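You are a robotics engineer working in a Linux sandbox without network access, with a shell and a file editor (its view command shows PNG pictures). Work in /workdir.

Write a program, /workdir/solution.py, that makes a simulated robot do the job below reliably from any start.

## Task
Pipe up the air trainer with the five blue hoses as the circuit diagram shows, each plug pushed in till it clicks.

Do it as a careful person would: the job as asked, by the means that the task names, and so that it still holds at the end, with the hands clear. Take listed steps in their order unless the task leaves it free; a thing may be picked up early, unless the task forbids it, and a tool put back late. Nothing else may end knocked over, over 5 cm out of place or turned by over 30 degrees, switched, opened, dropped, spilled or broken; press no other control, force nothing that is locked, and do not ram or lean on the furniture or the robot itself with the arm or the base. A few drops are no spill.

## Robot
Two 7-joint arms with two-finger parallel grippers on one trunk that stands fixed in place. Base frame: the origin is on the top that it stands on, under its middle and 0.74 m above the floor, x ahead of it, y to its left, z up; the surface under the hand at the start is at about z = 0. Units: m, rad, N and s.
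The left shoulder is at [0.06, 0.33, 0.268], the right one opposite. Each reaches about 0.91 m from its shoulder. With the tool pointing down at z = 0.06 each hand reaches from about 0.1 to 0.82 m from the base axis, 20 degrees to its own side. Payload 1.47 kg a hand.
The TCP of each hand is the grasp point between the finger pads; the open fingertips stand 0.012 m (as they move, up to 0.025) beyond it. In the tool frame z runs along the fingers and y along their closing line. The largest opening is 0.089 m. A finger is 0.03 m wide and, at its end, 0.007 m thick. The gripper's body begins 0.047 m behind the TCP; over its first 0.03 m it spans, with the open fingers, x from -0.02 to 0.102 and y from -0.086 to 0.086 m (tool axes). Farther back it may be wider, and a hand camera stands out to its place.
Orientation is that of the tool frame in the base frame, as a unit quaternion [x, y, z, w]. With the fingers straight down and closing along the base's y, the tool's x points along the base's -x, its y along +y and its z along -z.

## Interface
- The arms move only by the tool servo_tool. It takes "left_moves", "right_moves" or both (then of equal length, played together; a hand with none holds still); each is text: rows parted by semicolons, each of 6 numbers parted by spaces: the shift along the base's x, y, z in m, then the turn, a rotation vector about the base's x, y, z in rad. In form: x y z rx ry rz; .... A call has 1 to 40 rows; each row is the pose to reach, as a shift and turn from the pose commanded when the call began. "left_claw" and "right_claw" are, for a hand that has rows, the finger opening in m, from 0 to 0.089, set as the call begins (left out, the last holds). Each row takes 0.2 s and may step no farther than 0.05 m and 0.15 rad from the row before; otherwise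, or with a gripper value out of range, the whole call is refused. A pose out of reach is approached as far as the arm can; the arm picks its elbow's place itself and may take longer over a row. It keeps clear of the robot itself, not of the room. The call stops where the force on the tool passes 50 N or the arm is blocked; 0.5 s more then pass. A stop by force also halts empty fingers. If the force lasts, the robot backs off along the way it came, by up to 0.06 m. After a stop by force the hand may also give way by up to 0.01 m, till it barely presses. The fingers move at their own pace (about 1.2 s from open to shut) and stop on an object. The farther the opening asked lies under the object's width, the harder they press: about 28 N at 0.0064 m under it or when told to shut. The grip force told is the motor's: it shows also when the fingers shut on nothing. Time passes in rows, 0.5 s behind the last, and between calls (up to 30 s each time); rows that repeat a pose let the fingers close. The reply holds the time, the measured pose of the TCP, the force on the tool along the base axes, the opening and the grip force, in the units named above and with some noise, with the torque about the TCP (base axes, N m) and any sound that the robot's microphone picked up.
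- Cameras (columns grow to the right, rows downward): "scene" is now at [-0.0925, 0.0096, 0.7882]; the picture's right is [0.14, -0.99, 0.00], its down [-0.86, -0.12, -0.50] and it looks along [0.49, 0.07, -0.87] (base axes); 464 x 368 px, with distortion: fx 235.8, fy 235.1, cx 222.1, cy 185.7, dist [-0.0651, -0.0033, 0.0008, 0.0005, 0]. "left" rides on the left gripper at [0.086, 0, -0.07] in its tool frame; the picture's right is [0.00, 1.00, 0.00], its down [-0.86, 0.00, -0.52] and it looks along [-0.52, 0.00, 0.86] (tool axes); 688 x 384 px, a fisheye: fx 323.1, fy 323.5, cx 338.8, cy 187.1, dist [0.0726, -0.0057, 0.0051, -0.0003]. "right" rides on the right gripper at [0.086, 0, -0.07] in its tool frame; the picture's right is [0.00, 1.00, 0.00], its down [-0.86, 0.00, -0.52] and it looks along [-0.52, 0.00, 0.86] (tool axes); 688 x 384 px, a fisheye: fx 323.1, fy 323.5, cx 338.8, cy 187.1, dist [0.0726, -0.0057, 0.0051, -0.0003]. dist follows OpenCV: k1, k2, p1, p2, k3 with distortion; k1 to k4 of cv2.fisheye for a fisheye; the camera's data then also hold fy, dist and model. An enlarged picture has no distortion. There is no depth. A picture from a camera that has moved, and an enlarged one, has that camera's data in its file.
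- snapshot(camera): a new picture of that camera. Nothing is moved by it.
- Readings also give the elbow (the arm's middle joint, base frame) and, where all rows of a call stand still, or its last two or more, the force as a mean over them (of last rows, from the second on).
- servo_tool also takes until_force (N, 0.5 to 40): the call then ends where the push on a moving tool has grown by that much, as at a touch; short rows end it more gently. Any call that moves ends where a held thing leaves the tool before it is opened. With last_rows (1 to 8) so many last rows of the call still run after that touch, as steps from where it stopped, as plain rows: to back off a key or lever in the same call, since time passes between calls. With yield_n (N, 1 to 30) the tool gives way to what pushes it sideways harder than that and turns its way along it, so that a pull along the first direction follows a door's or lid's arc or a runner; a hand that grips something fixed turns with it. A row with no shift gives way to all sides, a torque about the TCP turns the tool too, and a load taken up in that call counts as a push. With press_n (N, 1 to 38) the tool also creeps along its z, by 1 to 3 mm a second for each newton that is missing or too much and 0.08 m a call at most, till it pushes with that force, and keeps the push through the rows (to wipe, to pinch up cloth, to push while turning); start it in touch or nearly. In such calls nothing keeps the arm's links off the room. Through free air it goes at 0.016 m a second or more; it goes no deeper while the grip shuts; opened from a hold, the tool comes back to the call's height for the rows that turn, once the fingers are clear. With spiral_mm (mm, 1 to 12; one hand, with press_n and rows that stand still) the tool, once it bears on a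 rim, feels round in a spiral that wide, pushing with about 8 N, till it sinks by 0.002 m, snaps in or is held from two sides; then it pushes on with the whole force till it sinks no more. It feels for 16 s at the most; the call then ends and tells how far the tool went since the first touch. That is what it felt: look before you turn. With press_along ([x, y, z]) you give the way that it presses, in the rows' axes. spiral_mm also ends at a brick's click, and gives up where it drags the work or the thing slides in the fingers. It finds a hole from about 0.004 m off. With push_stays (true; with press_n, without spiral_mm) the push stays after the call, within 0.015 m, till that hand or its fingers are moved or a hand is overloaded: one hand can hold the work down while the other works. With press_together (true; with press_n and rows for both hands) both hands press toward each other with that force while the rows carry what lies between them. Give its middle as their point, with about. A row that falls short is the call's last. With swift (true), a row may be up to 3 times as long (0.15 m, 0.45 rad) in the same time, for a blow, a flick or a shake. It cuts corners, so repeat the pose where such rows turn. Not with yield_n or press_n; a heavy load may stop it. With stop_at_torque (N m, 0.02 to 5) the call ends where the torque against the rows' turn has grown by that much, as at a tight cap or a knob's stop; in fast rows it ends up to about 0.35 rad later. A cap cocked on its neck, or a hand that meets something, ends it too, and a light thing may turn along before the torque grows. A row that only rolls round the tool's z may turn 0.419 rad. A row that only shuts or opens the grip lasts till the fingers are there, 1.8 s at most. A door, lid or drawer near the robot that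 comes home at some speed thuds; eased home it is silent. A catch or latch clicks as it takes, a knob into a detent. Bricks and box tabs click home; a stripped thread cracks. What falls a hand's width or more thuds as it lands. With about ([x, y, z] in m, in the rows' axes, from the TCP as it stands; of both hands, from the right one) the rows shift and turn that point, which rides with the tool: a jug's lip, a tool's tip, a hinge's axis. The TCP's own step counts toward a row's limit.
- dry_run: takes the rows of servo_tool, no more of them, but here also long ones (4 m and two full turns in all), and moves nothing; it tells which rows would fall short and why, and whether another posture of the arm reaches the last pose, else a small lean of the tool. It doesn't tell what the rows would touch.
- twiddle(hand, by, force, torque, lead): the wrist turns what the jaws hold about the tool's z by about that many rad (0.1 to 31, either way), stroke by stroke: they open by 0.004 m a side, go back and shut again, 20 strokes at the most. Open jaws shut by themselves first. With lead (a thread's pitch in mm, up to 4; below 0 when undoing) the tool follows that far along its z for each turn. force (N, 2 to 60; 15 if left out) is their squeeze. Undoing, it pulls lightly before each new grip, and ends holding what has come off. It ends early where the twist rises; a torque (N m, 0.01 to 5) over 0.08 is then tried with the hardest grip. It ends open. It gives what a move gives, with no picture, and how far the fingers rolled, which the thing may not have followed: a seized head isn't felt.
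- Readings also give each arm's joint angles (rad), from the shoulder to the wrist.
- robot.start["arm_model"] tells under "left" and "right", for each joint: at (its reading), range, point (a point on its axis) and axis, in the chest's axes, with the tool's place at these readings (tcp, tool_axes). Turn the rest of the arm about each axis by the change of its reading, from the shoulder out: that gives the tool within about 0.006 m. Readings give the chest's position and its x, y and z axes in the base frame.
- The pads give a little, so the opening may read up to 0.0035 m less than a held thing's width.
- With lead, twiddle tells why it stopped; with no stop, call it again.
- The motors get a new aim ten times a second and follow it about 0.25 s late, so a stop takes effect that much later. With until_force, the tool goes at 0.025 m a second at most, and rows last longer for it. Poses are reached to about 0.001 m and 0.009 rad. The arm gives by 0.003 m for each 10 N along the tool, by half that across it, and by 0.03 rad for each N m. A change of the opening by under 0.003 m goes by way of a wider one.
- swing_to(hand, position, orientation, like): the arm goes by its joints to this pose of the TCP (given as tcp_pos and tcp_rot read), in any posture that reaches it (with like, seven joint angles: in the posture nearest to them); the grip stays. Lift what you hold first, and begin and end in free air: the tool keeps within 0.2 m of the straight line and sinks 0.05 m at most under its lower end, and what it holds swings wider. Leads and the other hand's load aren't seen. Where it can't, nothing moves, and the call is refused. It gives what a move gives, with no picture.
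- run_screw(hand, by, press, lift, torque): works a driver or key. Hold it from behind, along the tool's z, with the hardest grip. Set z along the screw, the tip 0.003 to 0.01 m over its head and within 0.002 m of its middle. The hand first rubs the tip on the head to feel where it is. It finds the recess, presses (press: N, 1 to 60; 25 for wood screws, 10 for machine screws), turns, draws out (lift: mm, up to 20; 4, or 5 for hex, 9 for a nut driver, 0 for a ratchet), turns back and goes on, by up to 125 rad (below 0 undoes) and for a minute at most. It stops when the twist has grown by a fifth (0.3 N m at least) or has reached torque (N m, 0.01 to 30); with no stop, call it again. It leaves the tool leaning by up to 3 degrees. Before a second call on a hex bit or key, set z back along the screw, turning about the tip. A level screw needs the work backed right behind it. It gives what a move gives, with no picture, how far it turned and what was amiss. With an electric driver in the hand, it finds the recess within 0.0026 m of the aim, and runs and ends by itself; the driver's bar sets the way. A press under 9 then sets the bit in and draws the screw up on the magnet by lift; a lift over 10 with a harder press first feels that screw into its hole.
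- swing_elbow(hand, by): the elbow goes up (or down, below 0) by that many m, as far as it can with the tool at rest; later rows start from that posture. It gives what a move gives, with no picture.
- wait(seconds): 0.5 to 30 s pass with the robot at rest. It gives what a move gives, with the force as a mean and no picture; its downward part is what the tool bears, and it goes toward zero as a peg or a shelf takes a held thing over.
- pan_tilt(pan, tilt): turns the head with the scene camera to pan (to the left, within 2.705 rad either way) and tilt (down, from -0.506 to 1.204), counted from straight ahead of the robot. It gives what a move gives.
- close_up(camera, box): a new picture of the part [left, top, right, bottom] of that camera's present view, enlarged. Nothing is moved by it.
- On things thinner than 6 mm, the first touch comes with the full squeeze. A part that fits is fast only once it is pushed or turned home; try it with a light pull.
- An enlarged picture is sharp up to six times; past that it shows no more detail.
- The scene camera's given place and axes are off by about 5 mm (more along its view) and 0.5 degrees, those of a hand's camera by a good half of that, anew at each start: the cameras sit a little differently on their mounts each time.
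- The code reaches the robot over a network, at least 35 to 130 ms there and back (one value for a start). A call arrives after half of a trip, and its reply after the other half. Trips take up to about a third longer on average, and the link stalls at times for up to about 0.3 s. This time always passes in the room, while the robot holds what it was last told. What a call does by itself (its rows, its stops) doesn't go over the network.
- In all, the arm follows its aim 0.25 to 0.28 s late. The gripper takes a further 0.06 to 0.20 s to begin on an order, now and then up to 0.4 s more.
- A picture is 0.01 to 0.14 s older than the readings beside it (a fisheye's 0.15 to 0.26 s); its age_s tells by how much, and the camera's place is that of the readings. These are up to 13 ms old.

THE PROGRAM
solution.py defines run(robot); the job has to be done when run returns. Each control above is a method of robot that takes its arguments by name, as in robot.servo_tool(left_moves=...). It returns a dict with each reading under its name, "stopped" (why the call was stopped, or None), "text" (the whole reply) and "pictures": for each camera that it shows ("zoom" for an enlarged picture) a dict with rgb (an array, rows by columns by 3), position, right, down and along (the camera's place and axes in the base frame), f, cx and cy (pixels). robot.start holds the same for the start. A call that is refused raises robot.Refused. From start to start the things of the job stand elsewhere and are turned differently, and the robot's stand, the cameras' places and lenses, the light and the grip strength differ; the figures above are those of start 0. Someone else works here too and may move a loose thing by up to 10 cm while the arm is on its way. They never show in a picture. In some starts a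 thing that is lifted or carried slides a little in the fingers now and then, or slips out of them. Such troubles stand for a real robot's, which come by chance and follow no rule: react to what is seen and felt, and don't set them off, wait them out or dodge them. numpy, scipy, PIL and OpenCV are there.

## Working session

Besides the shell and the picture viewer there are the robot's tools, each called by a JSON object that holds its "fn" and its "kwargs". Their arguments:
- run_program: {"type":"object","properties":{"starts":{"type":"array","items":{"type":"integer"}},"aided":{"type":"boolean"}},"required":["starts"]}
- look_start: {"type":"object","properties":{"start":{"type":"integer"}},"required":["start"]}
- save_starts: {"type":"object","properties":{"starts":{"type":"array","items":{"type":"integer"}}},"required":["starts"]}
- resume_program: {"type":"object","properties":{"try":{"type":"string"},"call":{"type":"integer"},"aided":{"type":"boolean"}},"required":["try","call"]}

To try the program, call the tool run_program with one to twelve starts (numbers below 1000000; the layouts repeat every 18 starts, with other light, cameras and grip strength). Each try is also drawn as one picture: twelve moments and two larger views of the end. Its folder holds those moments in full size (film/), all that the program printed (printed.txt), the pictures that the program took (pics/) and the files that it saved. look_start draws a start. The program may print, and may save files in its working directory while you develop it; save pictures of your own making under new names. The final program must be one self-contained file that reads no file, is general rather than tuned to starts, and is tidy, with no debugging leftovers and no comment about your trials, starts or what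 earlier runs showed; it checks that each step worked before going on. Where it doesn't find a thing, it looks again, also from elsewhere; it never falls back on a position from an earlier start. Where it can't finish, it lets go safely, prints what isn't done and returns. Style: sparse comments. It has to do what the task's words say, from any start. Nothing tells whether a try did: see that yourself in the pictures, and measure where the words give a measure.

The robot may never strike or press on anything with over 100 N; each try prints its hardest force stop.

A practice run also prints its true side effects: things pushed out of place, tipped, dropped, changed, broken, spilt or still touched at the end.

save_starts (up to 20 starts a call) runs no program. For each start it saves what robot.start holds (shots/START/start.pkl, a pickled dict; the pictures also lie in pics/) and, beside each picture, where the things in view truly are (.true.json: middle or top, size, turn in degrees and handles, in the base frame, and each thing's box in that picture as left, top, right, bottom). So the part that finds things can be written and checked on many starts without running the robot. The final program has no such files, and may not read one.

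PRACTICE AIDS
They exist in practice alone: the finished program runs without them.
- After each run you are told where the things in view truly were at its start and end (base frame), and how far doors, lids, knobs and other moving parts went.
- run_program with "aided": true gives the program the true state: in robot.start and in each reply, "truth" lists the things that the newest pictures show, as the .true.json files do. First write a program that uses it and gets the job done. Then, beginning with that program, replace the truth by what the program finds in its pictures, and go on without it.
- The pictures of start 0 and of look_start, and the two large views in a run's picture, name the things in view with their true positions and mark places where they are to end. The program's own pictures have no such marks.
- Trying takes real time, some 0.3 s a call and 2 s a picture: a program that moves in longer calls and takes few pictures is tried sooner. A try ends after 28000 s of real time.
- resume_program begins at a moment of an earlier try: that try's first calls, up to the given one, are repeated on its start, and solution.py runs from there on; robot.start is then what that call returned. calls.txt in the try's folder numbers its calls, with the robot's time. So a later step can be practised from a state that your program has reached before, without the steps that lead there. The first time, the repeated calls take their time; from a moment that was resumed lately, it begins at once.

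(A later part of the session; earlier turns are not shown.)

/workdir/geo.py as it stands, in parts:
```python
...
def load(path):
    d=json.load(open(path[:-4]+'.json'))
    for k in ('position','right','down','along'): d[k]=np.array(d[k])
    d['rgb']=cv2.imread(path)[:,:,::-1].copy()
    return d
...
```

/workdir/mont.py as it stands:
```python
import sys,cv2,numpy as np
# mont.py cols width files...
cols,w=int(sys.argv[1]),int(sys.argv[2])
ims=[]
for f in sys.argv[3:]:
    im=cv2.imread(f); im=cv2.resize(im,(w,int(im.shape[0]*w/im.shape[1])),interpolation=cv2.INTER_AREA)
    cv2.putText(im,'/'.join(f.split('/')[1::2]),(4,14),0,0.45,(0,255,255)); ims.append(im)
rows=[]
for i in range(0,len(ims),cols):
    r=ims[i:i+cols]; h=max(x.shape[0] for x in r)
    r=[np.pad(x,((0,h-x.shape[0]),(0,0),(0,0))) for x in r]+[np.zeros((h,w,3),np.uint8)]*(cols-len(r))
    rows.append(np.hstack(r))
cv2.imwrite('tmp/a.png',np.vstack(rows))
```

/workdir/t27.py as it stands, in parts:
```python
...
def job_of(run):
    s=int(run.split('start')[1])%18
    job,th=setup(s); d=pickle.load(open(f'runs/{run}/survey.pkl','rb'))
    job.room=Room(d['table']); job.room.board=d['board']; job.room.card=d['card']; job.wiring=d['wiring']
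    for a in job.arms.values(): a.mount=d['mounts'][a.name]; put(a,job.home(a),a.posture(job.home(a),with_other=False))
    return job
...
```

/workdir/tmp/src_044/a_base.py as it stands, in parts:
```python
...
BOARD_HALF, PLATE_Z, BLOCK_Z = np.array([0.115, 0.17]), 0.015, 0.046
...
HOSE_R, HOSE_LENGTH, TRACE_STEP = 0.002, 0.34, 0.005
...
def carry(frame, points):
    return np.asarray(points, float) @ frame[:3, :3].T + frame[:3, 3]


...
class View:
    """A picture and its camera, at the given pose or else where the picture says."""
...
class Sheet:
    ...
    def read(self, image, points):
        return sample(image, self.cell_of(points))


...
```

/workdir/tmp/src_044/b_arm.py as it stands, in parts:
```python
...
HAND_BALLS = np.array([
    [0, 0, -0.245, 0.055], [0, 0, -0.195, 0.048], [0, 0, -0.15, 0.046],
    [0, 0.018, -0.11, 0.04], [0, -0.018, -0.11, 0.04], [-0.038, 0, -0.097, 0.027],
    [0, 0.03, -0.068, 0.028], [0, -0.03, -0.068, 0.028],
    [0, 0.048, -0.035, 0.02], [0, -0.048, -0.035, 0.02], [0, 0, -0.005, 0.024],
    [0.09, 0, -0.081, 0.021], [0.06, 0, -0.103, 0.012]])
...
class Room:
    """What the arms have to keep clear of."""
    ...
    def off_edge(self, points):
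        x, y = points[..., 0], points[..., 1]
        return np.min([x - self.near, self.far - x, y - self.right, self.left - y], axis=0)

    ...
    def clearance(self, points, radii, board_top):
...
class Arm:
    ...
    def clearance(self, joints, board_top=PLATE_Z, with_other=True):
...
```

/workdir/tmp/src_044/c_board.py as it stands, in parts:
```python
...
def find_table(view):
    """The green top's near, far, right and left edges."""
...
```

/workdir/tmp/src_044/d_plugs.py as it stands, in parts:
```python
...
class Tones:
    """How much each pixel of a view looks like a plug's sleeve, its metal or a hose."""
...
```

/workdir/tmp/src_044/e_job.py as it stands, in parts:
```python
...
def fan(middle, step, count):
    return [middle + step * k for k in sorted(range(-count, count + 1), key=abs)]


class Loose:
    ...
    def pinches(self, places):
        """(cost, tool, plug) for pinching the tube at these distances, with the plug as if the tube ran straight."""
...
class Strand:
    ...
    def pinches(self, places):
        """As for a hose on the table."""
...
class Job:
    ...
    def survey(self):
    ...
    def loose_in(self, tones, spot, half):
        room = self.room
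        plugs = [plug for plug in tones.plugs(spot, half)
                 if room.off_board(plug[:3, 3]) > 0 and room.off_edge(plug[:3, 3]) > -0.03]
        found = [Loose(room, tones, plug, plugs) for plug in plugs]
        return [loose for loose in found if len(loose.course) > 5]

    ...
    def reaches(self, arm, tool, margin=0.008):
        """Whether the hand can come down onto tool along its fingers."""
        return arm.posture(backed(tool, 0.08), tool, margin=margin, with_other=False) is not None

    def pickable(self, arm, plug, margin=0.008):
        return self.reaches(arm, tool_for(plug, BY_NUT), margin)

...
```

{"fn": "run_program", "kwargs": {"starts": [731,732,733,734,735,736,737,742,744,180001,360007,720009]}}

```text
start 731: the program ran to its end; ended at 1266 s after 583 calls; force stops 0; side effects: none; picture: runs/044_start731/film.png
truly, at the start (base frame, m): air hose middle [0.23, 0.491, 0.003]; hose plug middle [0.128, 0.516, 0.006], turned 67.0 degrees; hose plug middle [0.143, 0.549, 0.006], turned -114.0 degrees; air hose middle [0.331, 0.431, 0.004]; hose plug middle [0.228, 0.442, 0.006], turned 74.0 degrees; hose plug middle [0.238, 0.476, 0.006], turned 54.0 degrees; air hose middle [0.285, -0.386, 0.003]; hose plug middle [0.191, -0.432, 0.006], turned 106.0 degrees; hose plug middle [0.181, -0.397, 0.006], turned -74.0 degrees; air hose middle [0.3, -0.544, 0.003]; hose plug middle [0.202, -0.51, 0.006], turned 61.0 degrees; hose plug middle [0.219, -0.479, 0.006], turned -119.0 degrees; air hose middle [0.503, -0.399, 0.003]; hose plug middle [0.521, -0.296, 0.006], turned -20.0 degrees; hose plug middle [0.555, -0.308, 0.006], turned 160.0 degrees; circuit diagram middle [0.557, -0.013, 0.133], turned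 -88.0 degrees
truly, at the end (base frame, m): air hose middle [0.22, -0.14, 0.069]; hose plug middle [0.275, -0.11, 0.066], turned 127.0 degrees; hose plug middle [0.189, -0.127, 0.066], turned 40.0 degrees; air hose middle [0.258, 0.014, 0.098]; hose plug middle [0.206, -0.08, 0.066], turned 139.0 degrees; hose plug middle [0.326, 0.031, 0.066], turned 39.0 degrees; air hose middle [0.246, 0.025, 0.086]; hose plug middle [0.223, -0.033, 0.066], turned -83.0 degrees; hose plug middle [0.274, 0.108, 0.066], turned -143.0 degrees; air hose middle [0.189, 0.055, 0.087]; hose plug middle [0.159, 0.012, 0.066], turned -49.0 degrees; hose plug middle [0.24, 0.014, 0.066], turned -111.0 degrees; air hose middle [0.193, 0.127, 0.073]; hose plug middle [0.227, 0.125, 0.066], turned 40.0 degrees; hose plug middle [0.174, 0.054, 0.066], turned 71.0 degrees
truly, parts that move: red air button slides from 0 (shut) to 3 (open) mm: -0 at the start, -0 to -0 on the way, -0 at the end
All five hoses have clicked in at both ends.

start 732: the program ran to its end; ended at 1194 s after 577 calls; force stops 0; side effects: none; picture: runs/044_start732/film.png
truly, at the start (base frame, m): air hose middle [0.463, 0.453, 0.003]; hose plug middle [0.359, 0.461, 0.006], turned 76.0 degrees; hose plug middle [0.368, 0.496, 0.006], turned -105.0 degrees; air hose middle [0.37, 0.394, 0.003]; hose plug middle [0.269, 0.419, 0.006], turned 67.0 degrees; hose plug middle [0.283, 0.452, 0.006], turned -114.0 degrees; air hose middle [0.291, -0.494, 0.005]; hose plug middle [0.186, -0.515, 0.006], turned -88.0 degrees; hose plug middle [0.194, -0.436, 0.006], turned -111.0 degrees; air hose middle [0.281, -0.531, 0.003]; hose plug middle [0.211, -0.605, 0.006], turned 121.0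 degrees; hose plug middle [0.178, -0.568, 0.006], turned -61.0 degrees; air hose middle [0.569, -0.502, 0.003]; hose plug middle [0.504, -0.421, 0.006], turned 29.0 degrees; hose plug middle [0.535, -0.404, 0.006], turned -151.0 degrees; circuit diagram middle [0.607, 0.006, 0.133], turned -88.0 degrees
truly, at the end (base frame, m): air hose middle [0.321, -0.173, 0.096]; hose plug middle [0.381, -0.117, 0.066], turned -46.0 degrees; hose plug middle [0.296, -0.14, 0.066], turned 105.0 degrees; air hose middle [0.379, -0.069, 0.085]; hose plug middle [0.42, 0.028, 0.066], turned -51.0 degrees; hose plug middle [0.31, -0.092, 0.066], turned 99.0 degrees; air hose middle [0.357, 0.025, 0.076]; hose plug middle [0.363, 0.101, 0.066], turned 45.0 degrees; hose plug middle [0.323, -0.044, 0.066], turned 103.0 degrees; air hose middle [0.288, 0.053, 0.106]; hose plug middle [0.256, -0.005, 0.066], turned 107.0 degrees; hose plug middle [0.336, 0.004, 0.066], turned 70.0 degrees; air hose middle [0.309, 0.076, 0.074]; hose plug middle [0.268, 0.038, 0.066], turned -106.0 degrees; hose plug middle [0.314, 0.114, 0.066], turned 45.0 degrees
truly, parts that move: red air button slides from 0 (shut) to 3 (open) mm: -0 at the start, -0 to -0 on the way, -0 at the end
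All five hoses have clicked in at both ends.

start 733: the program ran to its end; ended at 1156 s after 562 calls; force stops 0; side effects: none; picture: runs/044_start733/film.png
truly, at the start (base frame, m): air hose middle [0.539, 0.578, 0.003]; hose plug middle [0.435, 0.57, 0.006], turned 84.0 degrees; hose plug middle [0.438, 0.606, 0.006], turned -96.0 degrees; air hose middle [0.467, 0.475, 0.003]; hose plug middle [0.363, 0.483, 0.006], turned 76.0 degrees; hose plug middle [0.372, 0.518, 0.006], turned -104.0 degrees; air hose middle [0.373, -0.443, 0.003]; hose plug middle [0.27, -0.457, 0.006], turned 88.0 degrees; hose plug middle [0.272, -0.421, 0.006], turned -92.0 degrees; air hose middle [0.475, -0.472, 0.004]; hose plug middle [0.383, -0.525, 0.006], turned 110.0 degrees; hose plug middle [0.374, -0.487, 0.006], turned 104.0 degrees; air hose middle [0.612, -0.323, 0.003]; hose plug middle [0.588, -0.221, 0.006], turned 4.0 degrees; hose plug middle [0.624, -0.219, 0.006], turned -176.0 degrees; circuit diagram middle [0.6, 0.034, 0.133], turned -94.0 degrees
truly, at the end (base frame, m): air hose middle [0.324, -0.042, 0.078]; hose plug middle [0.311, -0.026, 0.066], turned -42.0 degrees; hose plug middle [0.392, 0.009, 0.066], turned 105.0 degrees; air hose middle [0.362, 0.104, 0.072]; hose plug middle [0.413, 0.157, 0.066], turned -158.0 degrees; hose plug middle [0.318, 0.024, 0.066], turned -74.0 degrees; air hose middle [0.305, 0.123, 0.091]; hose plug middle [0.332, 0.123, 0.066], turned 91.0 degrees; hose plug middle [0.254, 0.104, 0.067], turned -165.0 degrees; air hose middle [0.281, 0.157, 0.072]; hose plug middle [0.297, 0.229, 0.066], turned 28.0 degrees; hose plug middle [0.26, 0.148, 0.066], turned 144.0 degrees; air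 hose middle [0.352, 0.156, 0.073]; hose plug middle [0.346, 0.222, 0.066], turned -151.0 degrees; hose plug middle [0.325, 0.074, 0.066], turned 79.0 degrees
truly, parts that move: red air button slides from 0 (shut) to 3 (open) mm: -0 at the start, -0 to -0 on the way, -0 at the end
All five hoses have clicked in at both ends.

start 734: the program ran to its end; ended at 1144 s after 594 calls; force stops 0; side effects: none; picture: runs/044_start734/film.png
truly, at the start (base frame, m): air hose middle [0.337, 0.362, 0.003]; hose plug middle [0.239, 0.397, 0.006], turned 61.0 degrees; hose plug middle [0.257, 0.428, 0.006], turned -119.0 degrees; air hose middle [0.517, 0.363, 0.003]; hose plug middle [0.414, 0.344, 0.007], turned -140.0 degrees; hose plug middle [0.414, 0.38, 0.006], turned -90.0 degrees; air hose middle [0.334, -0.597, 0.004]; hose plug middle [0.23, -0.619, 0.006], turned 86.0 degrees; hose plug middle [0.233, -0.583, 0.006], turned -94.0 degrees; air hose middle [0.416, -0.616, 0.003]; hose plug middle [0.331, -0.676, 0.006], turned 116.0 degrees; hose plug middle [0.315, -0.643, 0.006], turned -63.0 degrees; air hose middle [0.546, -0.438, 0.003]; hose plug middle [0.513, -0.339, 0.006], turned 9.0 degrees; hose plug middle [0.548, -0.333, 0.006], turned -172.0 degrees; circuit diagram middle [0.616, -0.058, 0.133], turned -89.0 degrees
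truly, at the end (base frame, m): air hose middle [0.332, -0.27, 0.081]; hose plug middle [0.386, -0.204, 0.066], turned -40.0 degrees; hose plug middle [0.314, -0.255, 0.066], turned 155.0 degrees; air hose middle [0.369, -0.158, 0.086]; hose plug middle [0.311, -0.205, 0.066], turned -63.0 degrees; hose plug middle [0.374, -0.055, 0.066], turned 155.0 degrees; air hose middle [0.27, -0.084, 0.11]; hose plug middle [0.307, -0.155, 0.066], turned -57.0 degrees; hose plug middle [0.295, -0.006, 0.066], turned 115.0 degrees; air hose middle [0.243, -0.091, 0.081]; hose plug middle [0.246, -0.009, 0.066], turned 39.0 degrees; hose plug middle [0.227, -0.096, 0.066], turned 155.0 degrees; air hose middle [0.233, -0.079, 0.105]; hose plug middle [0.231, -0.141, 0.066], turned -143.0 degrees; hose plug middle [0.303, -0.105, 0.066], turned 92.0 degrees; red air button middle [0.231, -0.206, 0.052], slid to -0.0 (shut 0.0, open 0.003)
truly, parts that move: red air button slides from 0 (shut) to 3 (open) mm: -0 at the start, -0 to -0 on the way, -0 at the end
All five hoses have clicked in at both ends.

start 735: the program ran to its end; ended at 908 s after 478 calls; force stops 0; side effects: none; picture: runs/044_start735/film.png
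truly, at the start (base frame, m): air hose middle [0.461, 0.488, 0.003]; hose plug middle [0.357, 0.475, 0.006], turned 88.0 degrees; hose plug middle [0.359, 0.511, 0.006], turned -93.0 degrees; air hose middle [0.388, 0.414, 0.003]; hose plug middle [0.285, 0.428, 0.006], turned 73.0 degrees; hose plug middle [0.296, 0.462, 0.006], turned -107.0 degrees; air hose middle [0.332, -0.484, 0.003]; hose plug middle [0.23, -0.505, 0.006], turned 91.0 degrees; hose plug middle [0.229, -0.469, 0.006], turned -89.0 degrees; air hose middle [0.394, -0.571, 0.003]; hose plug middle [0.29, -0.571, 0.006], turned 80.0 degrees; hose plug middle [0.296, -0.535, 0.006], turned -100.0 degrees; air hose middle [0.479, -0.363, 0.003]; hose plug middle [0.448, -0.263, 0.006], turned 8.0 degrees; hose plug middle [0.484, -0.259, 0.006], turned -173.0 degrees; circuit diagram middle [0.553, 0.06, 0.133], turned -89.0 degrees
truly, at the end (base frame, m): air hose middle [0.317, -0.139, 0.084]; hose plug middle [0.354, -0.065, 0.066], turned -46.0 degrees; hose plug middle [0.288, -0.123, 0.066], turned 160.0 degrees; air hose middle [0.332, -0.021, 0.085]; hose plug middle [0.279, -0.074, 0.066], turned -58.0 degrees; hose plug middle [0.326, 0.082, 0.066], turned 161.0 degrees; air hose middle [0.213, 0.024, 0.087]; hose plug middle [0.261, 0.025, 0.066], turned 75.0 degrees; hose plug middle [0.192, -0.019, 0.066], turned 162.0 degrees; air hose middle [0.161, 0.049, 0.072]; hose plug middle [0.193, 0.113, 0.066], turned 39.0 degrees; hose plug middle [0.184, 0.025, 0.066], turned 160.0 degrees; air hose middle [0.252, 0.023, 0.098]; hose plug middle [0.242, 0.123, 0.066], turned 51.0 degrees; hose plug middle [0.27, -0.025, 0.066], turned 162.0 degrees
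truly, parts that move: red air button slides from 0 (shut) to 3 (open) mm: -0 at the start, -0 to -0 on the way, -0 at the end
All five hoses have clicked in at both ends.

start 736: the program ran to its end; ended at 1379 s after 593 calls; force stops 0; side effects: none; picture: runs/044_start736/film.png
truly, at the start (base frame, m): air hose middle [0.415, 0.602, 0.003]; hose plug middle [0.317, 0.566, 0.006], turned 101.0 degrees; hose plug middle [0.31, 0.601, 0.006], turned -79.0 degrees; air hose middle [0.467, 0.458, 0.003]; hose plug middle [0.365, 0.478, 0.006], turned 69.0 degrees; hose plug middle [0.378, 0.512, 0.006], turned -111.0 degrees; air hose middle [0.347, -0.381, 0.003]; hose plug middle [0.264, -0.444, 0.006], turned 117.0 degrees; hose plug middle [0.247, -0.412, 0.006], turned -63.0 degrees; air hose middle [0.359, -0.537, 0.003]; hose plug middle [0.255, -0.53, 0.006], turned 76.0 degrees; hose plug middle [0.263, -0.495, 0.006], turned -104.0 degrees; air hose middle [0.485, -0.332, 0.003]; hose plug middle [0.497, -0.228, 0.006], turned -16.0 degrees; hose plug middle [0.532, -0.238, 0.006], turned 164.0 degrees; air trainer middle [0.29, 0.04, 0.029], turned -86.0 degrees
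truly, at the end (base frame, m): air hose middle [0.415, 0.602, 0.003]; hose plug middle [0.317, 0.566, 0.006], turned 101.0 degrees; hose plug middle [0.31, 0.601, 0.006], turned -79.0 degrees; air hose middle [0.352, 0.023, 0.085]; hose plug middle [0.294, -0.025, 0.066], turned -63.0 degrees; hose plug middle [0.359, 0.125, 0.066], turned 154.0 degrees; air hose middle [0.268, 0.125, 0.126]; hose plug middle [0.28, 0.174, 0.066], turned 88.0 degrees; hose plug middle [0.291, 0.025, 0.066], turned 100.0 degrees; air hose middle [0.226, 0.088, 0.081]; hose plug middle [0.23, 0.171, 0.066], turned 33.0 degrees; hose plug middle [0.211, 0.084, 0.066], turned 155.0 degrees; air hose middle [0.226, 0.104, 0.105]; hose plug middle [0.214, 0.04, 0.066], turned -147.0 degrees; hose plug middle [0.287, 0.075, 0.066], turned 81.0 degrees
truly, parts that move: red air button slides from 0 (shut) to 3 (open) mm: -0 at the start, -0 to -0 on the way, -0 at the end
Trying again: no loose hose lies within reach.
Trying again: no loose hose lies within reach.
Trying again: no loose hose lies within reach.
Not done: no loose hose lies within reach. Without a plug: cylinder B, main valve B.

start 737: the program ran to its end; ended at 1400 s after 673 calls; force stops 0; side effects: none; picture: runs/044_start737/film.png
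truly, at the start (base frame, m): air hose middle [0.335, 0.557, 0.003]; hose plug middle [0.241, 0.513, 0.006], turned -76.0 degrees; hose plug middle [0.231, 0.547, 0.006], turned -75.0 degrees; air hose middle [0.253, 0.492, 0.003]; hose plug middle [0.168, 0.49, 0.006], turned 113.0 degrees; hose plug middle [0.154, 0.523, 0.006], turned -66.0 degrees; air hose middle [0.228, -0.409, 0.003]; hose plug middle [0.131, -0.447, 0.006], turned 101.0 degrees; hose plug middle [0.124, -0.411, 0.006], turned -79.0 degrees; air hose middle [0.369, -0.532, 0.003]; hose plug middle [0.277, -0.58, 0.006], turned 107.0 degrees; hose plug middle [0.266, -0.545, 0.006], turned -73.0 degrees; air hose middle [0.475, -0.406, 0.003]; hose plug middle [0.456, -0.304, 0.006], turned 1.0 degrees; hose plug middle [0.492, -0.303, 0.006], turned -180.0 degrees; red air button middle [0.119, -0.11, 0.052], slid to -0.0 (shut 0.0, open 0.003)
truly, at the end (base frame, m): air hose middle [0.217, -0.172, 0.078]; hose plug middle [0.275, -0.108, 0.066], turned -46.0 degrees; hose plug middle [0.203, -0.159, 0.066], turned 156.0 degrees; air hose middle [0.235, -0.037, 0.067]; hose plug middle [0.199, -0.109, 0.066], turned 116.0 degrees; hose plug middle [0.263, 0.042, 0.066], turned 33.0 degrees; air hose middle [0.204, 0.02, 0.079]; hose plug middle [0.184, 0.091, 0.066], turned -129.0 degrees; hose plug middle [0.195, -0.059, 0.066], turned 93.0 degrees; air hose middle [0.075, 0.063, 0.108]; hose plug middle [0.115, 0.0, 0.066], turned -146.0 degrees; hose plug middle [0.134, 0.087, 0.066], turned 102.0 degrees; air hose middle [0.129, 0.019, 0.105]; hose plug middle [0.119, -0.045, 0.066], turned -145.0 degrees; hose plug middle [0.191, -0.009, 0.066], turned 63.0 degrees
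truly, parts that move: red air button slides from 0 (shut) to 3 (open) mm: -0 at the start, -0 to -0 on the way, -0 at the end
Trying again: the right hand ended 0.205 m and 0.02 rad short (stopped in row 9 (right hand): the held thing left the tool; the commanded pose is now the measured one).
All five hoses have clicked in at both ends.

start 742: the program ran to its end; ended at 1222 s after 606 calls; force stops 0; side effects: none; picture: runs/044_start742/film.png
truly, at the start (base frame, m): air hose middle [0.409, 0.445, 0.003]; hose plug middle [0.308, 0.419, 0.006], turned -83.0 degrees; hose plug middle [0.304, 0.456, 0.006], turned -86.0 degrees; air hose middle [0.366, 0.394, 0.004]; hose plug middle [0.274, 0.344, 0.006], turned 109.0 degrees; hose plug middle [0.263, 0.378, 0.006], turned -69.0 degrees; air hose middle [0.233, -0.582, 0.004]; hose plug middle [0.14, -0.611, 0.006], turned 112.0 degrees; hose plug middle [0.126, -0.578, 0.006], turned -68.0 degrees; air hose middle [0.313, -0.533, 0.003]; hose plug middle [0.226, -0.59, 0.006], turned 114.0 degrees; hose plug middle [0.212, -0.557, 0.006], turned -67.0 degrees; air hose middle [0.491, -0.488, 0.003]; hose plug middle [0.5, -0.384, 0.006], turned -15.0 degrees; hose plug middle [0.535, -0.393, 0.006], turned 165.0 degrees; circuit diagram middle [0.551, -0.127, 0.133], turned -95.0 degrees
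truly, at the end (base frame, m): air hose middle [0.347, -0.107, 0.089]; hose plug middle [0.351, -0.001, 0.066], turned -25.0 degrees; hose plug middle [0.291, -0.152, 0.066], turned 112.0 degrees; air hose middle [0.326, -0.203, 0.069]; hose plug middle [0.366, -0.15, 0.066], turned 99.0 degrees; hose plug middle [0.296, -0.203, 0.066], turned 66.0 degrees; air hose middle [0.218, -0.03, 0.071]; hose plug middle [0.221, 0.042, 0.066], turned 45.0 degrees; hose plug middle [0.205, -0.045, 0.066], turned 156.0 degrees; air hose middle [0.233, -0.056, 0.089]; hose plug middle [0.281, -0.053, 0.066], turned 86.0 degrees; hose plug middle [0.209, -0.09, 0.066], turned -175.0 degrees; air hose middle [0.272, -0.055, 0.097]; hose plug middle [0.271, 0.046, 0.066], turned 34.0 degrees; hose plug middle [0.286, -0.103, 0.066], turned 154.0 degrees; red air button middle [0.211, -0.155, 0.052], slid to -0.0 (shut 0.0, open 0.003)
truly, parts that move: red air button slides from 0 (shut) to 3 (open) mm: -0 at the start, -0 to -0 on the way, -0 at the end
All five hoses have clicked in at both ends.

start 744: the program ran to its end; ended at 1135 s after 550 calls; force stops 0; side effects: none; picture: runs/044_start744/film.png
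truly, at the start (base frame, m): air hose middle [0.319, 0.478, 0.003]; hose plug middle [0.222, 0.439, 0.006], turned 102.0 degrees; hose plug middle [0.215, 0.474, 0.006], turned -78.0 degrees; air hose middle [0.443, 0.41, 0.003]; hose plug middle [0.345, 0.374, 0.006], turned 100.0 degrees; hose plug middle [0.338, 0.41, 0.006], turned -80.0 degrees; air hose middle [0.312, -0.506, 0.005]; hose plug middle [0.194, -0.5, 0.006], turned 81.0 degrees; hose plug middle [0.235, -0.456, 0.006], turned 78.0 degrees; air hose middle [0.347, -0.524, 0.003]; hose plug middle [0.263, -0.584, 0.006], turned 115.0 degrees; hose plug middle [0.247, -0.552, 0.006], turned 106.0 degrees; air hose middle [0.534, -0.491, 0.003]; hose plug middle [0.525, -0.387, 0.006], turned -5.0 degrees; hose plug middle [0.561, -0.39, 0.006], turned 175.0 degrees; circuit diagram middle [0.613, -0.082, 0.133], turned -89.0 degrees
truly, at the end (base frame, m): air hose middle [0.32, -0.169, 0.067]; hose plug middle [0.364, -0.119, 0.066], turned 98.0 degrees; hose plug middle [0.291, -0.168, 0.066], turned 95.0 degrees; air hose middle [0.311, -0.023, 0.086]; hose plug middle [0.357, 0.031, 0.066], turned -147.0 degrees; hose plug middle [0.289, -0.117, 0.066], turned -63.0 degrees; air hose middle [0.271, -0.014, 0.103]; hose plug middle [0.279, 0.082, 0.066], turned 37.0 degrees; hose plug middle [0.286, -0.068, 0.066], turned 153.0 degrees; air hose middle [0.227, -0.002, 0.103]; hose plug middle [0.284, -0.018, 0.066], turned 81.0 degrees; hose plug middle [0.21, -0.051, 0.066], turned 153.0 degrees; air hose middle [0.226, 0.001, 0.081]; hose plug middle [0.229, 0.08, 0.066], turned 39.0 degrees; hose plug middle [0.208, -0.006, 0.066], turned 153.0 degrees
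truly, parts that move: red air button slides from 0 (shut) to 3 (open) mm: -0 at the start, -0 to -0 on the way, -0 at the end
All five hoses have clicked in at both ends.

start 180001: the program ran to its end; ended at 1210 s after 573 calls; force stops 0; side effects: none; picture: runs/044_start180001/film.png
truly, at the start (base frame, m): air hose middle [0.349, 0.512, 0.003]; hose plug middle [0.245, 0.52, 0.006], turned 75.0 degrees; hose plug middle [0.254, 0.555, 0.006], turned -105.0 degrees; air hose middle [0.425, 0.447, 0.003]; hose plug middle [0.324, 0.424, 0.006], turned 93.0 degrees; hose plug middle [0.322, 0.461, 0.006], turned -88.0 degrees; air hose middle [0.239, -0.537, 0.007]; hose plug middle [0.135, -0.531, 0.006], turned 72.0 degrees; hose plug middle [0.146, -0.497, 0.006], turned -107.0 degrees; air hose middle [0.303, -0.553, 0.003]; hose plug middle [0.206, -0.514, 0.006], turned 57.0 degrees; hose plug middle [0.225, -0.483, 0.006], turned -123.0 degrees; air hose middle [0.496, -0.352, 0.003]; hose plug middle [0.466, -0.252, 0.006], turned 7.0 degrees; hose plug middle [0.502, -0.248, 0.006], turned -173.0 degrees; circuit diagram middle [0.553, 0.002, 0.133], turned -92.0 degrees
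truly, at the end (base frame, m): air hose middle [0.216, -0.111, 0.068]; hose plug middle [0.271, -0.08, 0.068], turned 123.0 degrees; hose plug middle [0.185, -0.099, 0.066], turned 41.0 degrees; air hose middle [0.279, -0.022, 0.082]; hose plug middle [0.201, -0.051, 0.066], turned -51.0 degrees; hose plug middle [0.319, 0.062, 0.066], turned 134.0 degrees; air hose middle [0.27, 0.072, 0.088]; hose plug middle [0.266, 0.138, 0.066], turned -140.0 degrees; hose plug middle [0.217, -0.004, 0.066], turned 24.0 degrees; air hose middle [0.189, 0.076, 0.072]; hose plug middle [0.234, 0.043, 0.066], turned 69.0 degrees; hose plug middle [0.153, 0.039, 0.066], turned 133.0 degrees; air hose middle [0.222, 0.122, 0.082]; hose plug middle [0.167, 0.082, 0.066], turned -139.0 degrees; hose plug middle [0.218, 0.154, 0.066], turned 34.0 degrees
truly, parts that move: red air button slides from 0 (shut) to 3 (open) mm: -0 at the start, -0 to -0 on the way, -0 at the end
All five hoses have clicked in at both ends.

start 360007: the program ran to its end; ended at 1183 s after 584 calls; force stops 0; side effects: none; picture: runs/044_start360007/film.png
truly, at the start (base frame, m): air hose middle [0.221, 0.47, 0.003]; hose plug middle [0.128, 0.518, 0.006], turned 55.0 degrees; hose plug middle [0.15, 0.547, 0.006], turned 52.0 degrees; air hose middle [0.273, 0.466, 0.005]; hose plug middle [0.18, 0.424, 0.006], turned -75.0 degrees; hose plug middle [0.167, 0.454, 0.006], turned 90.0 degrees; air hose middle [0.184, -0.449, 0.003]; hose plug middle [0.08, -0.459, 0.006], turned 86.0 degrees; hose plug middle [0.083, -0.423, 0.006], turned -94.0 degrees; air hose middle [0.185, -0.579, 0.003]; hose plug middle [0.08, -0.584, 0.006], turned 83.0 degrees; hose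 plug middle [0.085, -0.548, 0.006], turned -97.0 degrees; air hose middle [0.461, -0.398, 0.003]; hose plug middle [0.453, -0.295, 0.006], turned -5.0 degrees; hose plug middle [0.489, -0.298, 0.006], turned 174.0 degrees; circuit diagram middle [0.503, -0.039, 0.133], turned -88.0 degrees
truly, at the end (base frame, m): air hose middle [0.217, -0.11, 0.069]; hose plug middle [0.187, -0.106, 0.066], turned -156.0 degrees; hose plug middle [0.269, -0.074, 0.066], turned -69.0 degrees; air hose middle [0.238, 0.037, 0.085]; hose plug middle [0.196, -0.056, 0.066], turned 123.0 degrees; hose plug middle [0.294, 0.074, 0.066], turned 25.0 degrees; air hose middle [0.233, 0.07, 0.075]; hose plug middle [0.23, 0.141, 0.066], turned -152.0 degrees; hose plug middle [0.204, -0.007, 0.066], turned 80.0 degrees; air hose middle [0.145, 0.068, 0.093]; hose plug middle [0.18, 0.149, 0.066], turned 28.0 degrees; hose plug middle [0.141, 0.07, 0.066], turned 142.0 degrees; air hose middle [0.187, 0.058, 0.105]; hose plug middle [0.213, 0.042, 0.066], turned 62.0 degrees; hose plug middle [0.134, 0.025, 0.066], turned 143.0 degrees
truly, parts that move: red air button slides from 0 (shut) to 3 (open) mm: -0 at the start, -0 to -0 on the way, -0 at the end
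All five hoses have clicked in at both ends.

start 720009: the program ran to its end; ended at 1198 s after 572 calls; force stops 0; side effects: none; picture: runs/044_start720009/film.png
truly, at the start (base frame, m): air hose middle [0.385, 0.603, 0.003]; hose plug middle [0.288, 0.565, 0.006], turned 102.0 degrees; hose plug middle [0.281, 0.6, 0.006], turned -78.0 degrees; air hose middle [0.325, 0.514, 0.003]; hose plug middle [0.221, 0.51, 0.006], turned 82.0 degrees; hose plug middle [0.226, 0.546, 0.006], turned -98.0 degrees; air hose middle [0.243, -0.445, 0.008]; hose plug middle [0.139, -0.432, 0.006], turned 70.0 degrees; hose plug middle [0.151, -0.398, 0.006], turned 71.0 degrees; air hose middle [0.326, -0.414, 0.003]; hose plug middle [0.234, -0.462, 0.006], turned 107.0 degrees; hose plug middle [0.223, -0.428, 0.006], turned -77.0 degrees; air hose middle [0.54, -0.346, 0.003]; hose plug middle [0.512, -0.246, 0.006], turned 6.0 degrees; hose plug middle [0.548, -0.242, 0.006], turned -174.0 degrees; circuit diagram middle [0.55, 0.012, 0.133], turned -93.0 degrees
truly, at the end (base frame, m): air hose middle [0.294, 0.015, 0.085]; hose plug middle [0.326, 0.114, 0.066], turned -41.0 degrees; hose plug middle [0.226, -0.015, 0.066], turned 110.0 degrees; air hose middle [0.246, -0.073, 0.067]; hose plug middle [0.217, -0.064, 0.066], turned -127.0 degrees; hose plug middle [0.299, -0.034, 0.066], turned -63.0 degrees; air hose middle [0.237, 0.084, 0.086]; hose plug middle [0.262, 0.181, 0.066], turned 51.0 degrees; hose plug middle [0.235, 0.034, 0.066], turned 139.0 degrees; air hose middle [0.2, 0.088, 0.086]; hose plug middle [0.244, 0.083, 0.066], turned 69.0 degrees; hose plug middle [0.165, 0.067, 0.066], turned 142.0 degrees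; air hose middle [0.211, 0.149, 0.07]; hose plug middle [0.173, 0.112, 0.066], turned -100.0 degrees; hose plug middle [0.213, 0.19, 0.066], turned 34.0 degrees
truly, parts that move: red air button slides from 0 (shut) to 3 (open) mm: -0 at the start, -0 to -0 on the way, -0 at the end
All five hoses have clicked in at both ends.
```

```bash
cd /workdir; cmp solution.py tmp/solution_044.py; P=runs/044_start736/pics; ls $P | grep png | xargs; python3 - <<'EOF'
import json,glob
for f in sorted(glob.glob('runs/044_start736/pics/*_left.json')):
    d=json.load(open(f))
    if d['along'][2]<-0.995: print(f[-13:],[round(x,3) for x in d['position']])
for r in glob.glob('runs/04*_start520'):
  for f in sorted(glob.glob(r+'/pics/*_left.json'))[:6]:
    d=json.load(open(f))
    if d['along'][2]<-0.995: print(f,[round(x,3) for x in d['position']])
EOF
sed -n '/^def find_table/,/^def find_board/p' src/c_board.py; python3 mont.py 3 600 $P/004_scene.png $P/007_scene.png $(ls $P/*_left.png | sed -n 2p)
```

```text
000_left.png 000_right.png 000_scene.png 004_scene.png 007_scene.png 008_scene.png 009_zoom.png 010_scene.png 011_zoom.png 015_zoom.png 019_zoom.png 022_zoom.png 028_zoom.png 032_zoom.png 035_zoom.png 038_scene.png 039_zoom.png 043_left.png 049_right.png 054_zoom.png 066_zoom.png 068_zoom.png 101_left.png 106_zoom.png 117_zoom.png 119_zoom.png 141_scene.png 142_zoom.png 145_left.png 150_right.png 174_right.png 178_zoom.png 188_zoom.png 190_zoom.png 219_left.png 223_zoom.png 233_zoom.png 235_zoom.png 257_scene.png 258_zoom.png 261_left.png 265_right.png 287_right.png 291_zoom.png 301_zoom.png 303_zoom.png 330_left.png 335_zoom.png 344_zoom.png 346_zoom.png 367_scene.png 368_zoom.png 371_right.png 375_left.png 380_zoom.png 389_zoom.png 391_zoom.png 419_right.png 423_zoom.png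 432_zoom.png 434_zoom.png 456_scene.png 457_zoom.png 460_right.png 464_left.png 468_left.png 472_right.png 475_right.png 480_scene.png 481_zoom.png 484_left.png 487_left.png 490_left.png 493_left.png 496_left.png 500_right.png 503_right.png 506_right.png 510_right.png 513_right.png 517_right.png 522_left.png 525_left.png 529_right.png 532_right.png 538_scene.png 539_zoom.png 542_left.png 545_left.png 548_left.png 551_left.png 554_left.png 558_right.png 561_right.png 564_right.png 567_right.png 570_right.png 575_right.png 579_left.png 583_left.png 587_right.png 590_right.png 595_scene.png 596_zoom.png 599_left.png 602_left.png 605_left.png 608_left.png 611_left.png 615_right.png 618_right.png 621_right.png 624_right.png 627_right.png 632_right.png 636_left.png 639_left.png 643_right.png 646_right.png
043_left.json [0.28, 0.404, 0.38]
145_left.json [0.28, 0.404, 0.38]
261_left.json [0.281, 0.404, 0.379]
375_left.json [0.28, 0.404, 0.379]
464_left.json [0.28, 0.404, 0.38]
468_left.json [0.28, 0.404, 0.379]
522_left.json [0.28, 0.404, 0.38]
525_left.json [0.28, 0.404, 0.38]
579_left.json [0.28, 0.404, 0.38]
583_left.json [0.28, 0.404, 0.38]
636_left.json [0.28, 0.404, 0.38]
639_left.json [0.28, 0.404, 0.38]
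runs/042_start520/pics/044_left.json [0.28, 0.413, 0.38]
runs/042_start520/pics/150_left.json [0.28, 0.413, 0.38]
def find_table(view):
    """The green top's near, far, right and left edges."""
    sheet = Sheet(view, flat_pose(0.35, 0, 0), (0.6, 0.9), 0.004)
    green = cv2.GaussianBlur(greenness(sheet.rgb), (0, 0), 1)
    level = np.percentile(green[sheet.seen], [20, 90]).mean()
    mask = ndimage.binary_opening((green > level) & sheet.seen, iterations=3)
    points = sheet.points[mask]
    if len(points) < 5000:
        raise Trouble("the table is not in view")
    return (*np.percentile(points[:, 0], [0.2, 99.8]), *np.percentile(points[:, 1], [0.2, 99.8]))


def find_rings(sheet, hole, rim, floor):
    """The middles of blue rings round a hole that is not blue."""
    blue = blueness(sheet.rgb)
    reach = int(rim[1] / sheet.cell) + 1
    y, x = np.mgrid[-reach:reach + 1, -reach:reach + 1] * sheet.cell
    radius, sector = np.hypot(x, y), np.floor(np.arctan2(y, x) / (np.pi / 3)) % 6

    def mean(mask):
        return cv2.filter2D(blue, -1, (mask / mask.sum()).astype(np.float32))

    arcs = [mean((radius > rim[0]) & (radius < rim[1]) & (sector == k)) for k in range(6)]
    score = (np.min(arcs, axis=0) - mean(radius < hole)) * sheet.seen
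    return peaks(score.astype(np.float32), floor, 2 * reach + 1)[:30]


def match_layout(found, tolerance, scales=(0.95, 1.05)):
    """Matches 2-D points with the ports: {port index: point index}, and their similarity."""
    points, model = found @ [1, 1j], LAYOUT @ [1, 1j]
    best = (0, None, None)
    for i, j in itertools.permutations(range(len(points)), 2):
        for a, b in itertools.combinations(range(len(model)), 2):
            factor = (points[j] - points[i]) / (model[b] - model[a])
            if scales[0] < abs(factor) < scales[1] and abs(model[b] - model[a]) > 0.09:
                offset = points[i] - factor * model[a]
                misses = np.abs((factor * model + offset)[:, None] - points)
                score = np.maximum(1 - (misses.min(1) / tolerance) ** 2, 0).sum()
                if score > best[0]:
                    pairs = {k: int(row.argmin()) for k, row in enumerate(misses) if row.min() < tolerance}
                    best = (score, pairs, (offset, factor))
    return best[1] or {}, best[2]


def port_points(board):
    return carry(board, np.column_stack([LAYOUT, np.full(len(LAYOUT), PORT_Z)]))


def find_board(view, around, half=(0.26, 0.36), least=7):
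```

View /workdir/tmp/a.png

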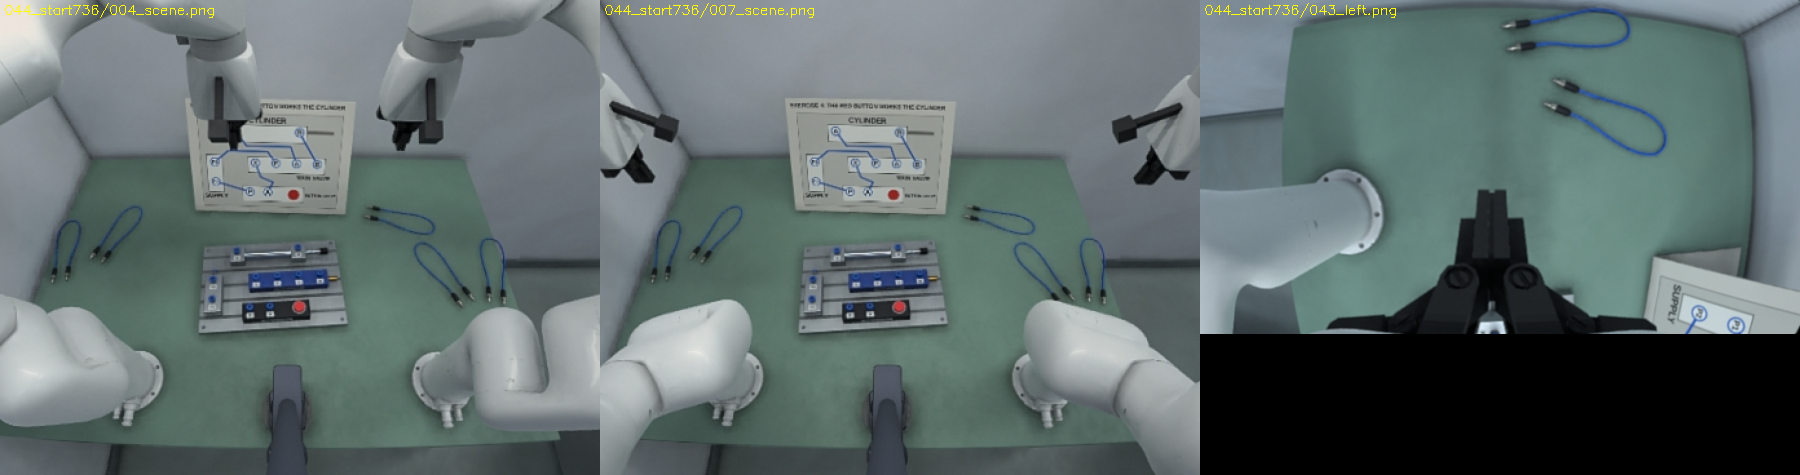

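```bash
cd /workdir && cat > t44.py <<'EOF'
import sys
__name__='x'
exec(open('t27.py').read())
np.set_printoptions(precision=3,suppress=True,linewidth=200)
by={int(f.split('/')[1].split('start')[1])%18:f.split('/')[1] for f in sorted(glob.glob('runs/03[12]_*/survey.pkl'))}
job=job_of(by[16]); old=job.room
t=find_table(View(load('runs/044_start736/pics/007_scene.png'))); print(np.array(t),old.left)
job.room=Room(t); job.room.board,job.room.card=old.board,old.card
arm=job.arms['left']
tones=Tones(View(load('runs/044_start736/pics/464_left.png')))
found=job.loose_in(tones,(0.33,0.404),(0.4,0.28))
for l in found:
    print(l.plug[:2,3],len(l.course),l.whole,l.hemmed,job.room.off_edge(l.course).min(),[job.pickable(arm,l.plug,m) for m in (0.008,0.003,-0.005)])
l=found[0]; n=0
for cost,tool,plug in sorted(l.pinches(fan(HOSE_LENGTH/2,0.02,7)),key=lambda o:o[0]):
    c=job.room.clearance(carry(tool,HAND_BALLS[:,:3]),HAND_BALLS[:,3],PLATE_Z)
    if c>-0.015: print(round(cost,2),tool[:3,3],tool[:3,2],round(c,4),job.reaches(arm,tool,0.003),job.reaches(arm,tool,-0.01))
EOF
timeout 100 python3 t44.py; sed -n '/^class Room/,/^def /p' src/*.py | head -70; grep -n -A12 "^HAND_BALLS" src/*.py; sed -n '/    def clearance(self, joints/,/^$/p;/def off_wall/,/^$/p;/def spares_wall/,/^$/p;/def posture/,/^$/p' src/b_arm.py
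```

```text
[-0.07   0.722 -0.556  0.624] 0.628
[0.308 0.599] 68 True False -0.010436693107208406 [False, False, False]
[0.315 0.564] 68 True False -0.010148290118134007 [False, False, True]
2.0 [0.477 0.594 0.028] [ 0.198  0.219 -0.955] -0.0147 False False
3.5 [0.472 0.589 0.029] [ 0.35   0.388 -0.853] -0.0118 False False
3.5 [0.472 0.589 0.029] [ 0.35   0.388 -0.853] -0.0038 False False
3.7 [0.455 0.58  0.029] [ 0.479  0.209 -0.853] -0.0122 False False
3.7 [0.455 0.58  0.029] [ 0.479  0.209 -0.853] -0.0122 False False
3.9 [0.435 0.574 0.029] [ 0.512  0.104 -0.853] -0.0133 False False
3.9 [0.435 0.574 0.029] [ 0.512  0.104 -0.853] -0.0133 False False
4.1 [0.416 0.572 0.029] [ 0.521  0.039 -0.853] -0.0143 False False
4.1 [0.416 0.572 0.029] [ 0.521  0.039 -0.853] -0.0143 False False
4.5 [0.381 0.572 0.029] [-0.522  0.026 -0.853] -0.0146 False False
4.5 [0.381 0.572 0.029] [-0.522  0.026 -0.853] -0.0146 False False
class Room:
    """What the arms have to keep clear of."""

    def __init__(self, table):
        self.near, self.far, self.right, self.left = table
        self.board = None
        self.card = None

    def off_board(self, points):
        local = carry(inverse(self.board), points)
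        return np.linalg.norm(np.maximum(np.abs(local[..., :2]) - BOARD_HALF, 0), axis=-1)

    def off_card(self, points):
        x, y, z = np.moveaxis(carry(inverse(self.card), points), -1, 0)
        outside = [np.abs(y) - CARD_HALF_WIDTH, z - CARD_HEIGHT,
                   z * np.sin(CARD_LEAN) - x * np.cos(CARD_LEAN)]
        return np.linalg.norm(np.maximum(outside, 0), axis=0)

    def off_edge(self, points):
        x, y = points[..., 0], points[..., 1]
        return np.min([x - self.near, self.far - x, y - self.right, self.left - y], axis=0)

    def off_parts(self, points):
        """How far points lie from the trainer's blocks and ports."""
        local = carry(inverse(self.board), points)[..., None, :]
        blocks = np.linalg.norm(local - np.clip(local, BLOCKS[:, 0], BLOCKS[:, 1]), axis=-1)
        ports = np.hypot(np.maximum(np.linalg.norm(local[..., :2] - LAYOUT, axis=-1) - 0.008, 0),
                         np.maximum(local[..., 2] - PORT_Z, 0))
        return np.minimum(blocks.min(-1), ports.min(-1))

    def ground(self, points):
        """The height of what is under points, as if all ports held plugs."""
        local = carry(inverse(self.board), points)[..., None, :2]
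        blocks = np.all((local > BLOCKS[:, 0, :2]) & (local < BLOCKS[:, 1, :2]), -1) * BLOCKS[:, 1, 2]
        plugs = (np.linalg.norm(local - LAYOUT, axis=-1) < 0.01) * PLUG_TOP
        return np.max([blocks.max(-1), plugs.max(-1), (self.off_board(points) < 0.001) * PLATE_Z], axis=0)

    def clearance(self, points, radii, board_top):
        x, y, z = points.T
        room = [self.left - y, self.far - x, z + 0.02,
                np.hypot(np.maximum(np.abs(x + 0.02) - 0.03, 0), y) - 0.035]
        if self.board is not None:
            room += [np.hypot(self.off_board(points), np.maximum(z - board_top, 0)), self.off_parts(points)]
        if self.card is not None:
            room.append(self.off_card(points))
        return (np.min(room, axis=0) - radii).min()


class Arm:
    def __init__(self, job, name):
        self.job, self.name, self.side = job, name, SIDES[name]
        start = job.robot.start
        chest = pose(np.array(start["chest axes"]).T, start["chest position"])
        self.chain = Chain(start["arm_model"][name], chest)
        self.mount = np.zeros(6)
        self.other = None
        self.held = None
        self.leash = None

    def reading(self, what):
        return np.asarray(self.job.readings[f"{self.name}_{what}"], float)

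    @property
    def pose(self):
        return pose(Rotation.from_quat(self.reading("tcp_rot")).as_matrix(), self.reading("tcp_pos"))

    @property
    def joints(self):
        return self.reading("joint angles")

src/b_arm.py:3:HAND_BALLS = np.array([
src/b_arm.py-4-    [0, 0, -0.245, 0.055], [0, 0, -0.195, 0.048], [0, 0, -0.15, 0.046],
src/b_arm.py-5-    [0, 0.018, -0.11, 0.04], [0, -0.018, -0.11, 0.04], [-0.038, 0, -0.097, 0.027],
src/b_arm.py-6-    [0, 0.03, -0.068, 0.028], [0, -0.03, -0.068, 0.028],
src/b_arm.py-7-    [0, 0.048, -0.035, 0.02], [0, -0.048, -0.035, 0.02], [0, 0, -0.005, 0.024],
src/b_arm.py-8-    [0.09, 0, -0.081, 0.021], [0.06, 0, -0.103, 0.012]])
src/b_arm.py-9-ARM_RADII = np.array([0.07, 0.08, 0.115, 0.085, 0.07, 0.06, 0.07])
src/b_arm.py-10-BALL_RADII = np.concatenate([ARM_RADII, HAND_BALLS[:, 3]])
src/b_arm.py-11-ELBOW, FINGERS = 2, len(ARM_RADII) + 10
src/b_arm.py-12-MOST_FOLDED, MOST_RAKED, ELBOW_BULGE = 3.01, -1.2, 0.133
src/b_arm.py-13-
src/b_arm.py-14-# Places to try between two postures: each joint's share of its way, and a step aside from there.
src/b_arm.py-15-DETOURS = np.random.default_rng(0).uniform([[[0]], [[-0.3]]], [[[1]], [[0.3]]], (2, 200, 7))
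    def posture(self, target, swivel=0.0):
        """The elbow-up joints for target, or None."""
        out = bearing(carry(target, [0, 0, -0.2]) - self.shoulder)
        seed = np.array([out * self.axes[0][2], -0.3, 0, 2.2, 0, 1.2, 0])
        tool = self.forward(seed)[0]
        spin = tool[:3, :3].T @ axes(tool[:3, 2], target[:3, 0])
        roll = np.arctan2(spin[1, 0], spin[0, 0]) * np.sign(self.axes[6] @ self.tool[:3, 2])
        for start in (roll, -np.sign(roll) * 2.7):
            seed[6] = np.clip(start, *self.limits[6])
            joints = self.solve(target, seed, swivel)
            if joints is not None and abs(joints[4]) < 2.2 and joints[5] > 0.15:
                return joints
        return None

    def off_wall(self, elbow_y):
        return self.job.room.left - ELBOW_BULGE - elbow_y

    def spares_wall(self, frame, joints):
        """Whether the elbow keeps off the wall in a straight move from joints to frame."""
        for step in subdivide([self.chain.forward(joints)[0], frame]):
            joints = self.chain.solve(step, joints)
            if joints is None:
                return True
            if self.may_flip(joints, 0.28):
                return False
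        return self.off_wall(self.chain.elbow_y(joints)) > -0.003

    def clearance(self, joints, board_top=PLATE_Z, with_other=True):
        balls = self.chain.balls(joints)
        least = min(self.job.room.clearance(balls, BALL_RADII, board_top), self.off_wall(balls[ELBOW, 1]))
        hand, radii = balls[len(ARM_RADII):], HAND_BALLS[:, 3]
        for chain in (self.chain, self.other.chain):
            column = np.clip(hand, chain.shoulder * FLAT, chain.shoulder)
            least = min(least, (np.linalg.norm(hand - column, axis=1) - radii).min() - 0.075)
        if self.leash is not None:
            least = min(least, HOSE_LENGTH - 0.015 - self.overhang - np.linalg.norm(balls[FINGERS] - self.leash))
        if with_other:
            apart = np.linalg.norm(balls[:, None] - self.other.chain.balls(self.other.joints), axis=2)
            least = min(least, (apart - BALL_RADII - BALL_RADII[:, None]).min())
        return least

    def postures(self, target):
        """Elbow-up joints for target, short of the joints' ends; by the wall, with the elbow leaning away."""
        upright = self.chain.posture(target)
        if upright is None or upright[3] > MOST_FOLDED:
            return []
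        if self.off_wall(self.chain.elbow_y(upright)) < 0.05:
            options = sorted(self.chain.leaning(target, upright),
                             key=lambda joints: -min(self.off_wall(self.chain.elbow_y(joints)), 0.025))
        else:
            options = itertools.chain([upright], (self.chain.posture(target, by) for by in (0.6, -0.6, 1.1, -1.1)))
        return (joints for joints in options
                if joints is not None and joints[1] > MOST_RAKED and not self.may_flip(joints))

    def posture(self, target, *then, margin=0.005, **how):
        """Joints for target from which the straight way through the further frames is free; else None."""
        for joints in self.postures(target):
            if self.clearance(joints, **how) > margin and self.is_free(then, joints, margin, **how):
                return joints
        return None
```

```bash
cd /workdir && P=runs/044_start180001/pics; python3 mont.py 2 688 $(ls $P/*_right.png | tail -4); tail -62 runs/044_start180001/calls.txt | head -30 | xargs
```

```text
512 1099.7 s swing_to 513 1100.8 s servo_tool 514 1101.9 s wait 515 1102.0 s close_up 516 1103.1 s wait 517 1103.2 s close_up 518 1105.2 s servo_tool 519 1107.2 s servo_tool 520 1108.5 s servo_tool 521 1109.6 s servo_tool 522 1111.0 s servo_tool 523 1112.2 s servo_tool 524 1113.8 s servo_tool 525 1115.2 s servo_tool 526 1119.2 s swing_to 527 1121.5 s swing_to 528 1123.5 s servo_tool 529 1124.7 s servo_tool 530 1125.8 s servo_tool 531 1127.0 s servo_tool 532 1129.6 s servo_tool 533 1131.2 s servo_tool 534 1132.8 s servo_tool 535 1141.6 s servo_tool 536 1142.8 s servo_tool 537 1146.6 s swing_to 538 1146.7 s snapshot 539 1146.8 s close_up 540 1153.3 s swing_to 541 1154.3 s wait
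```

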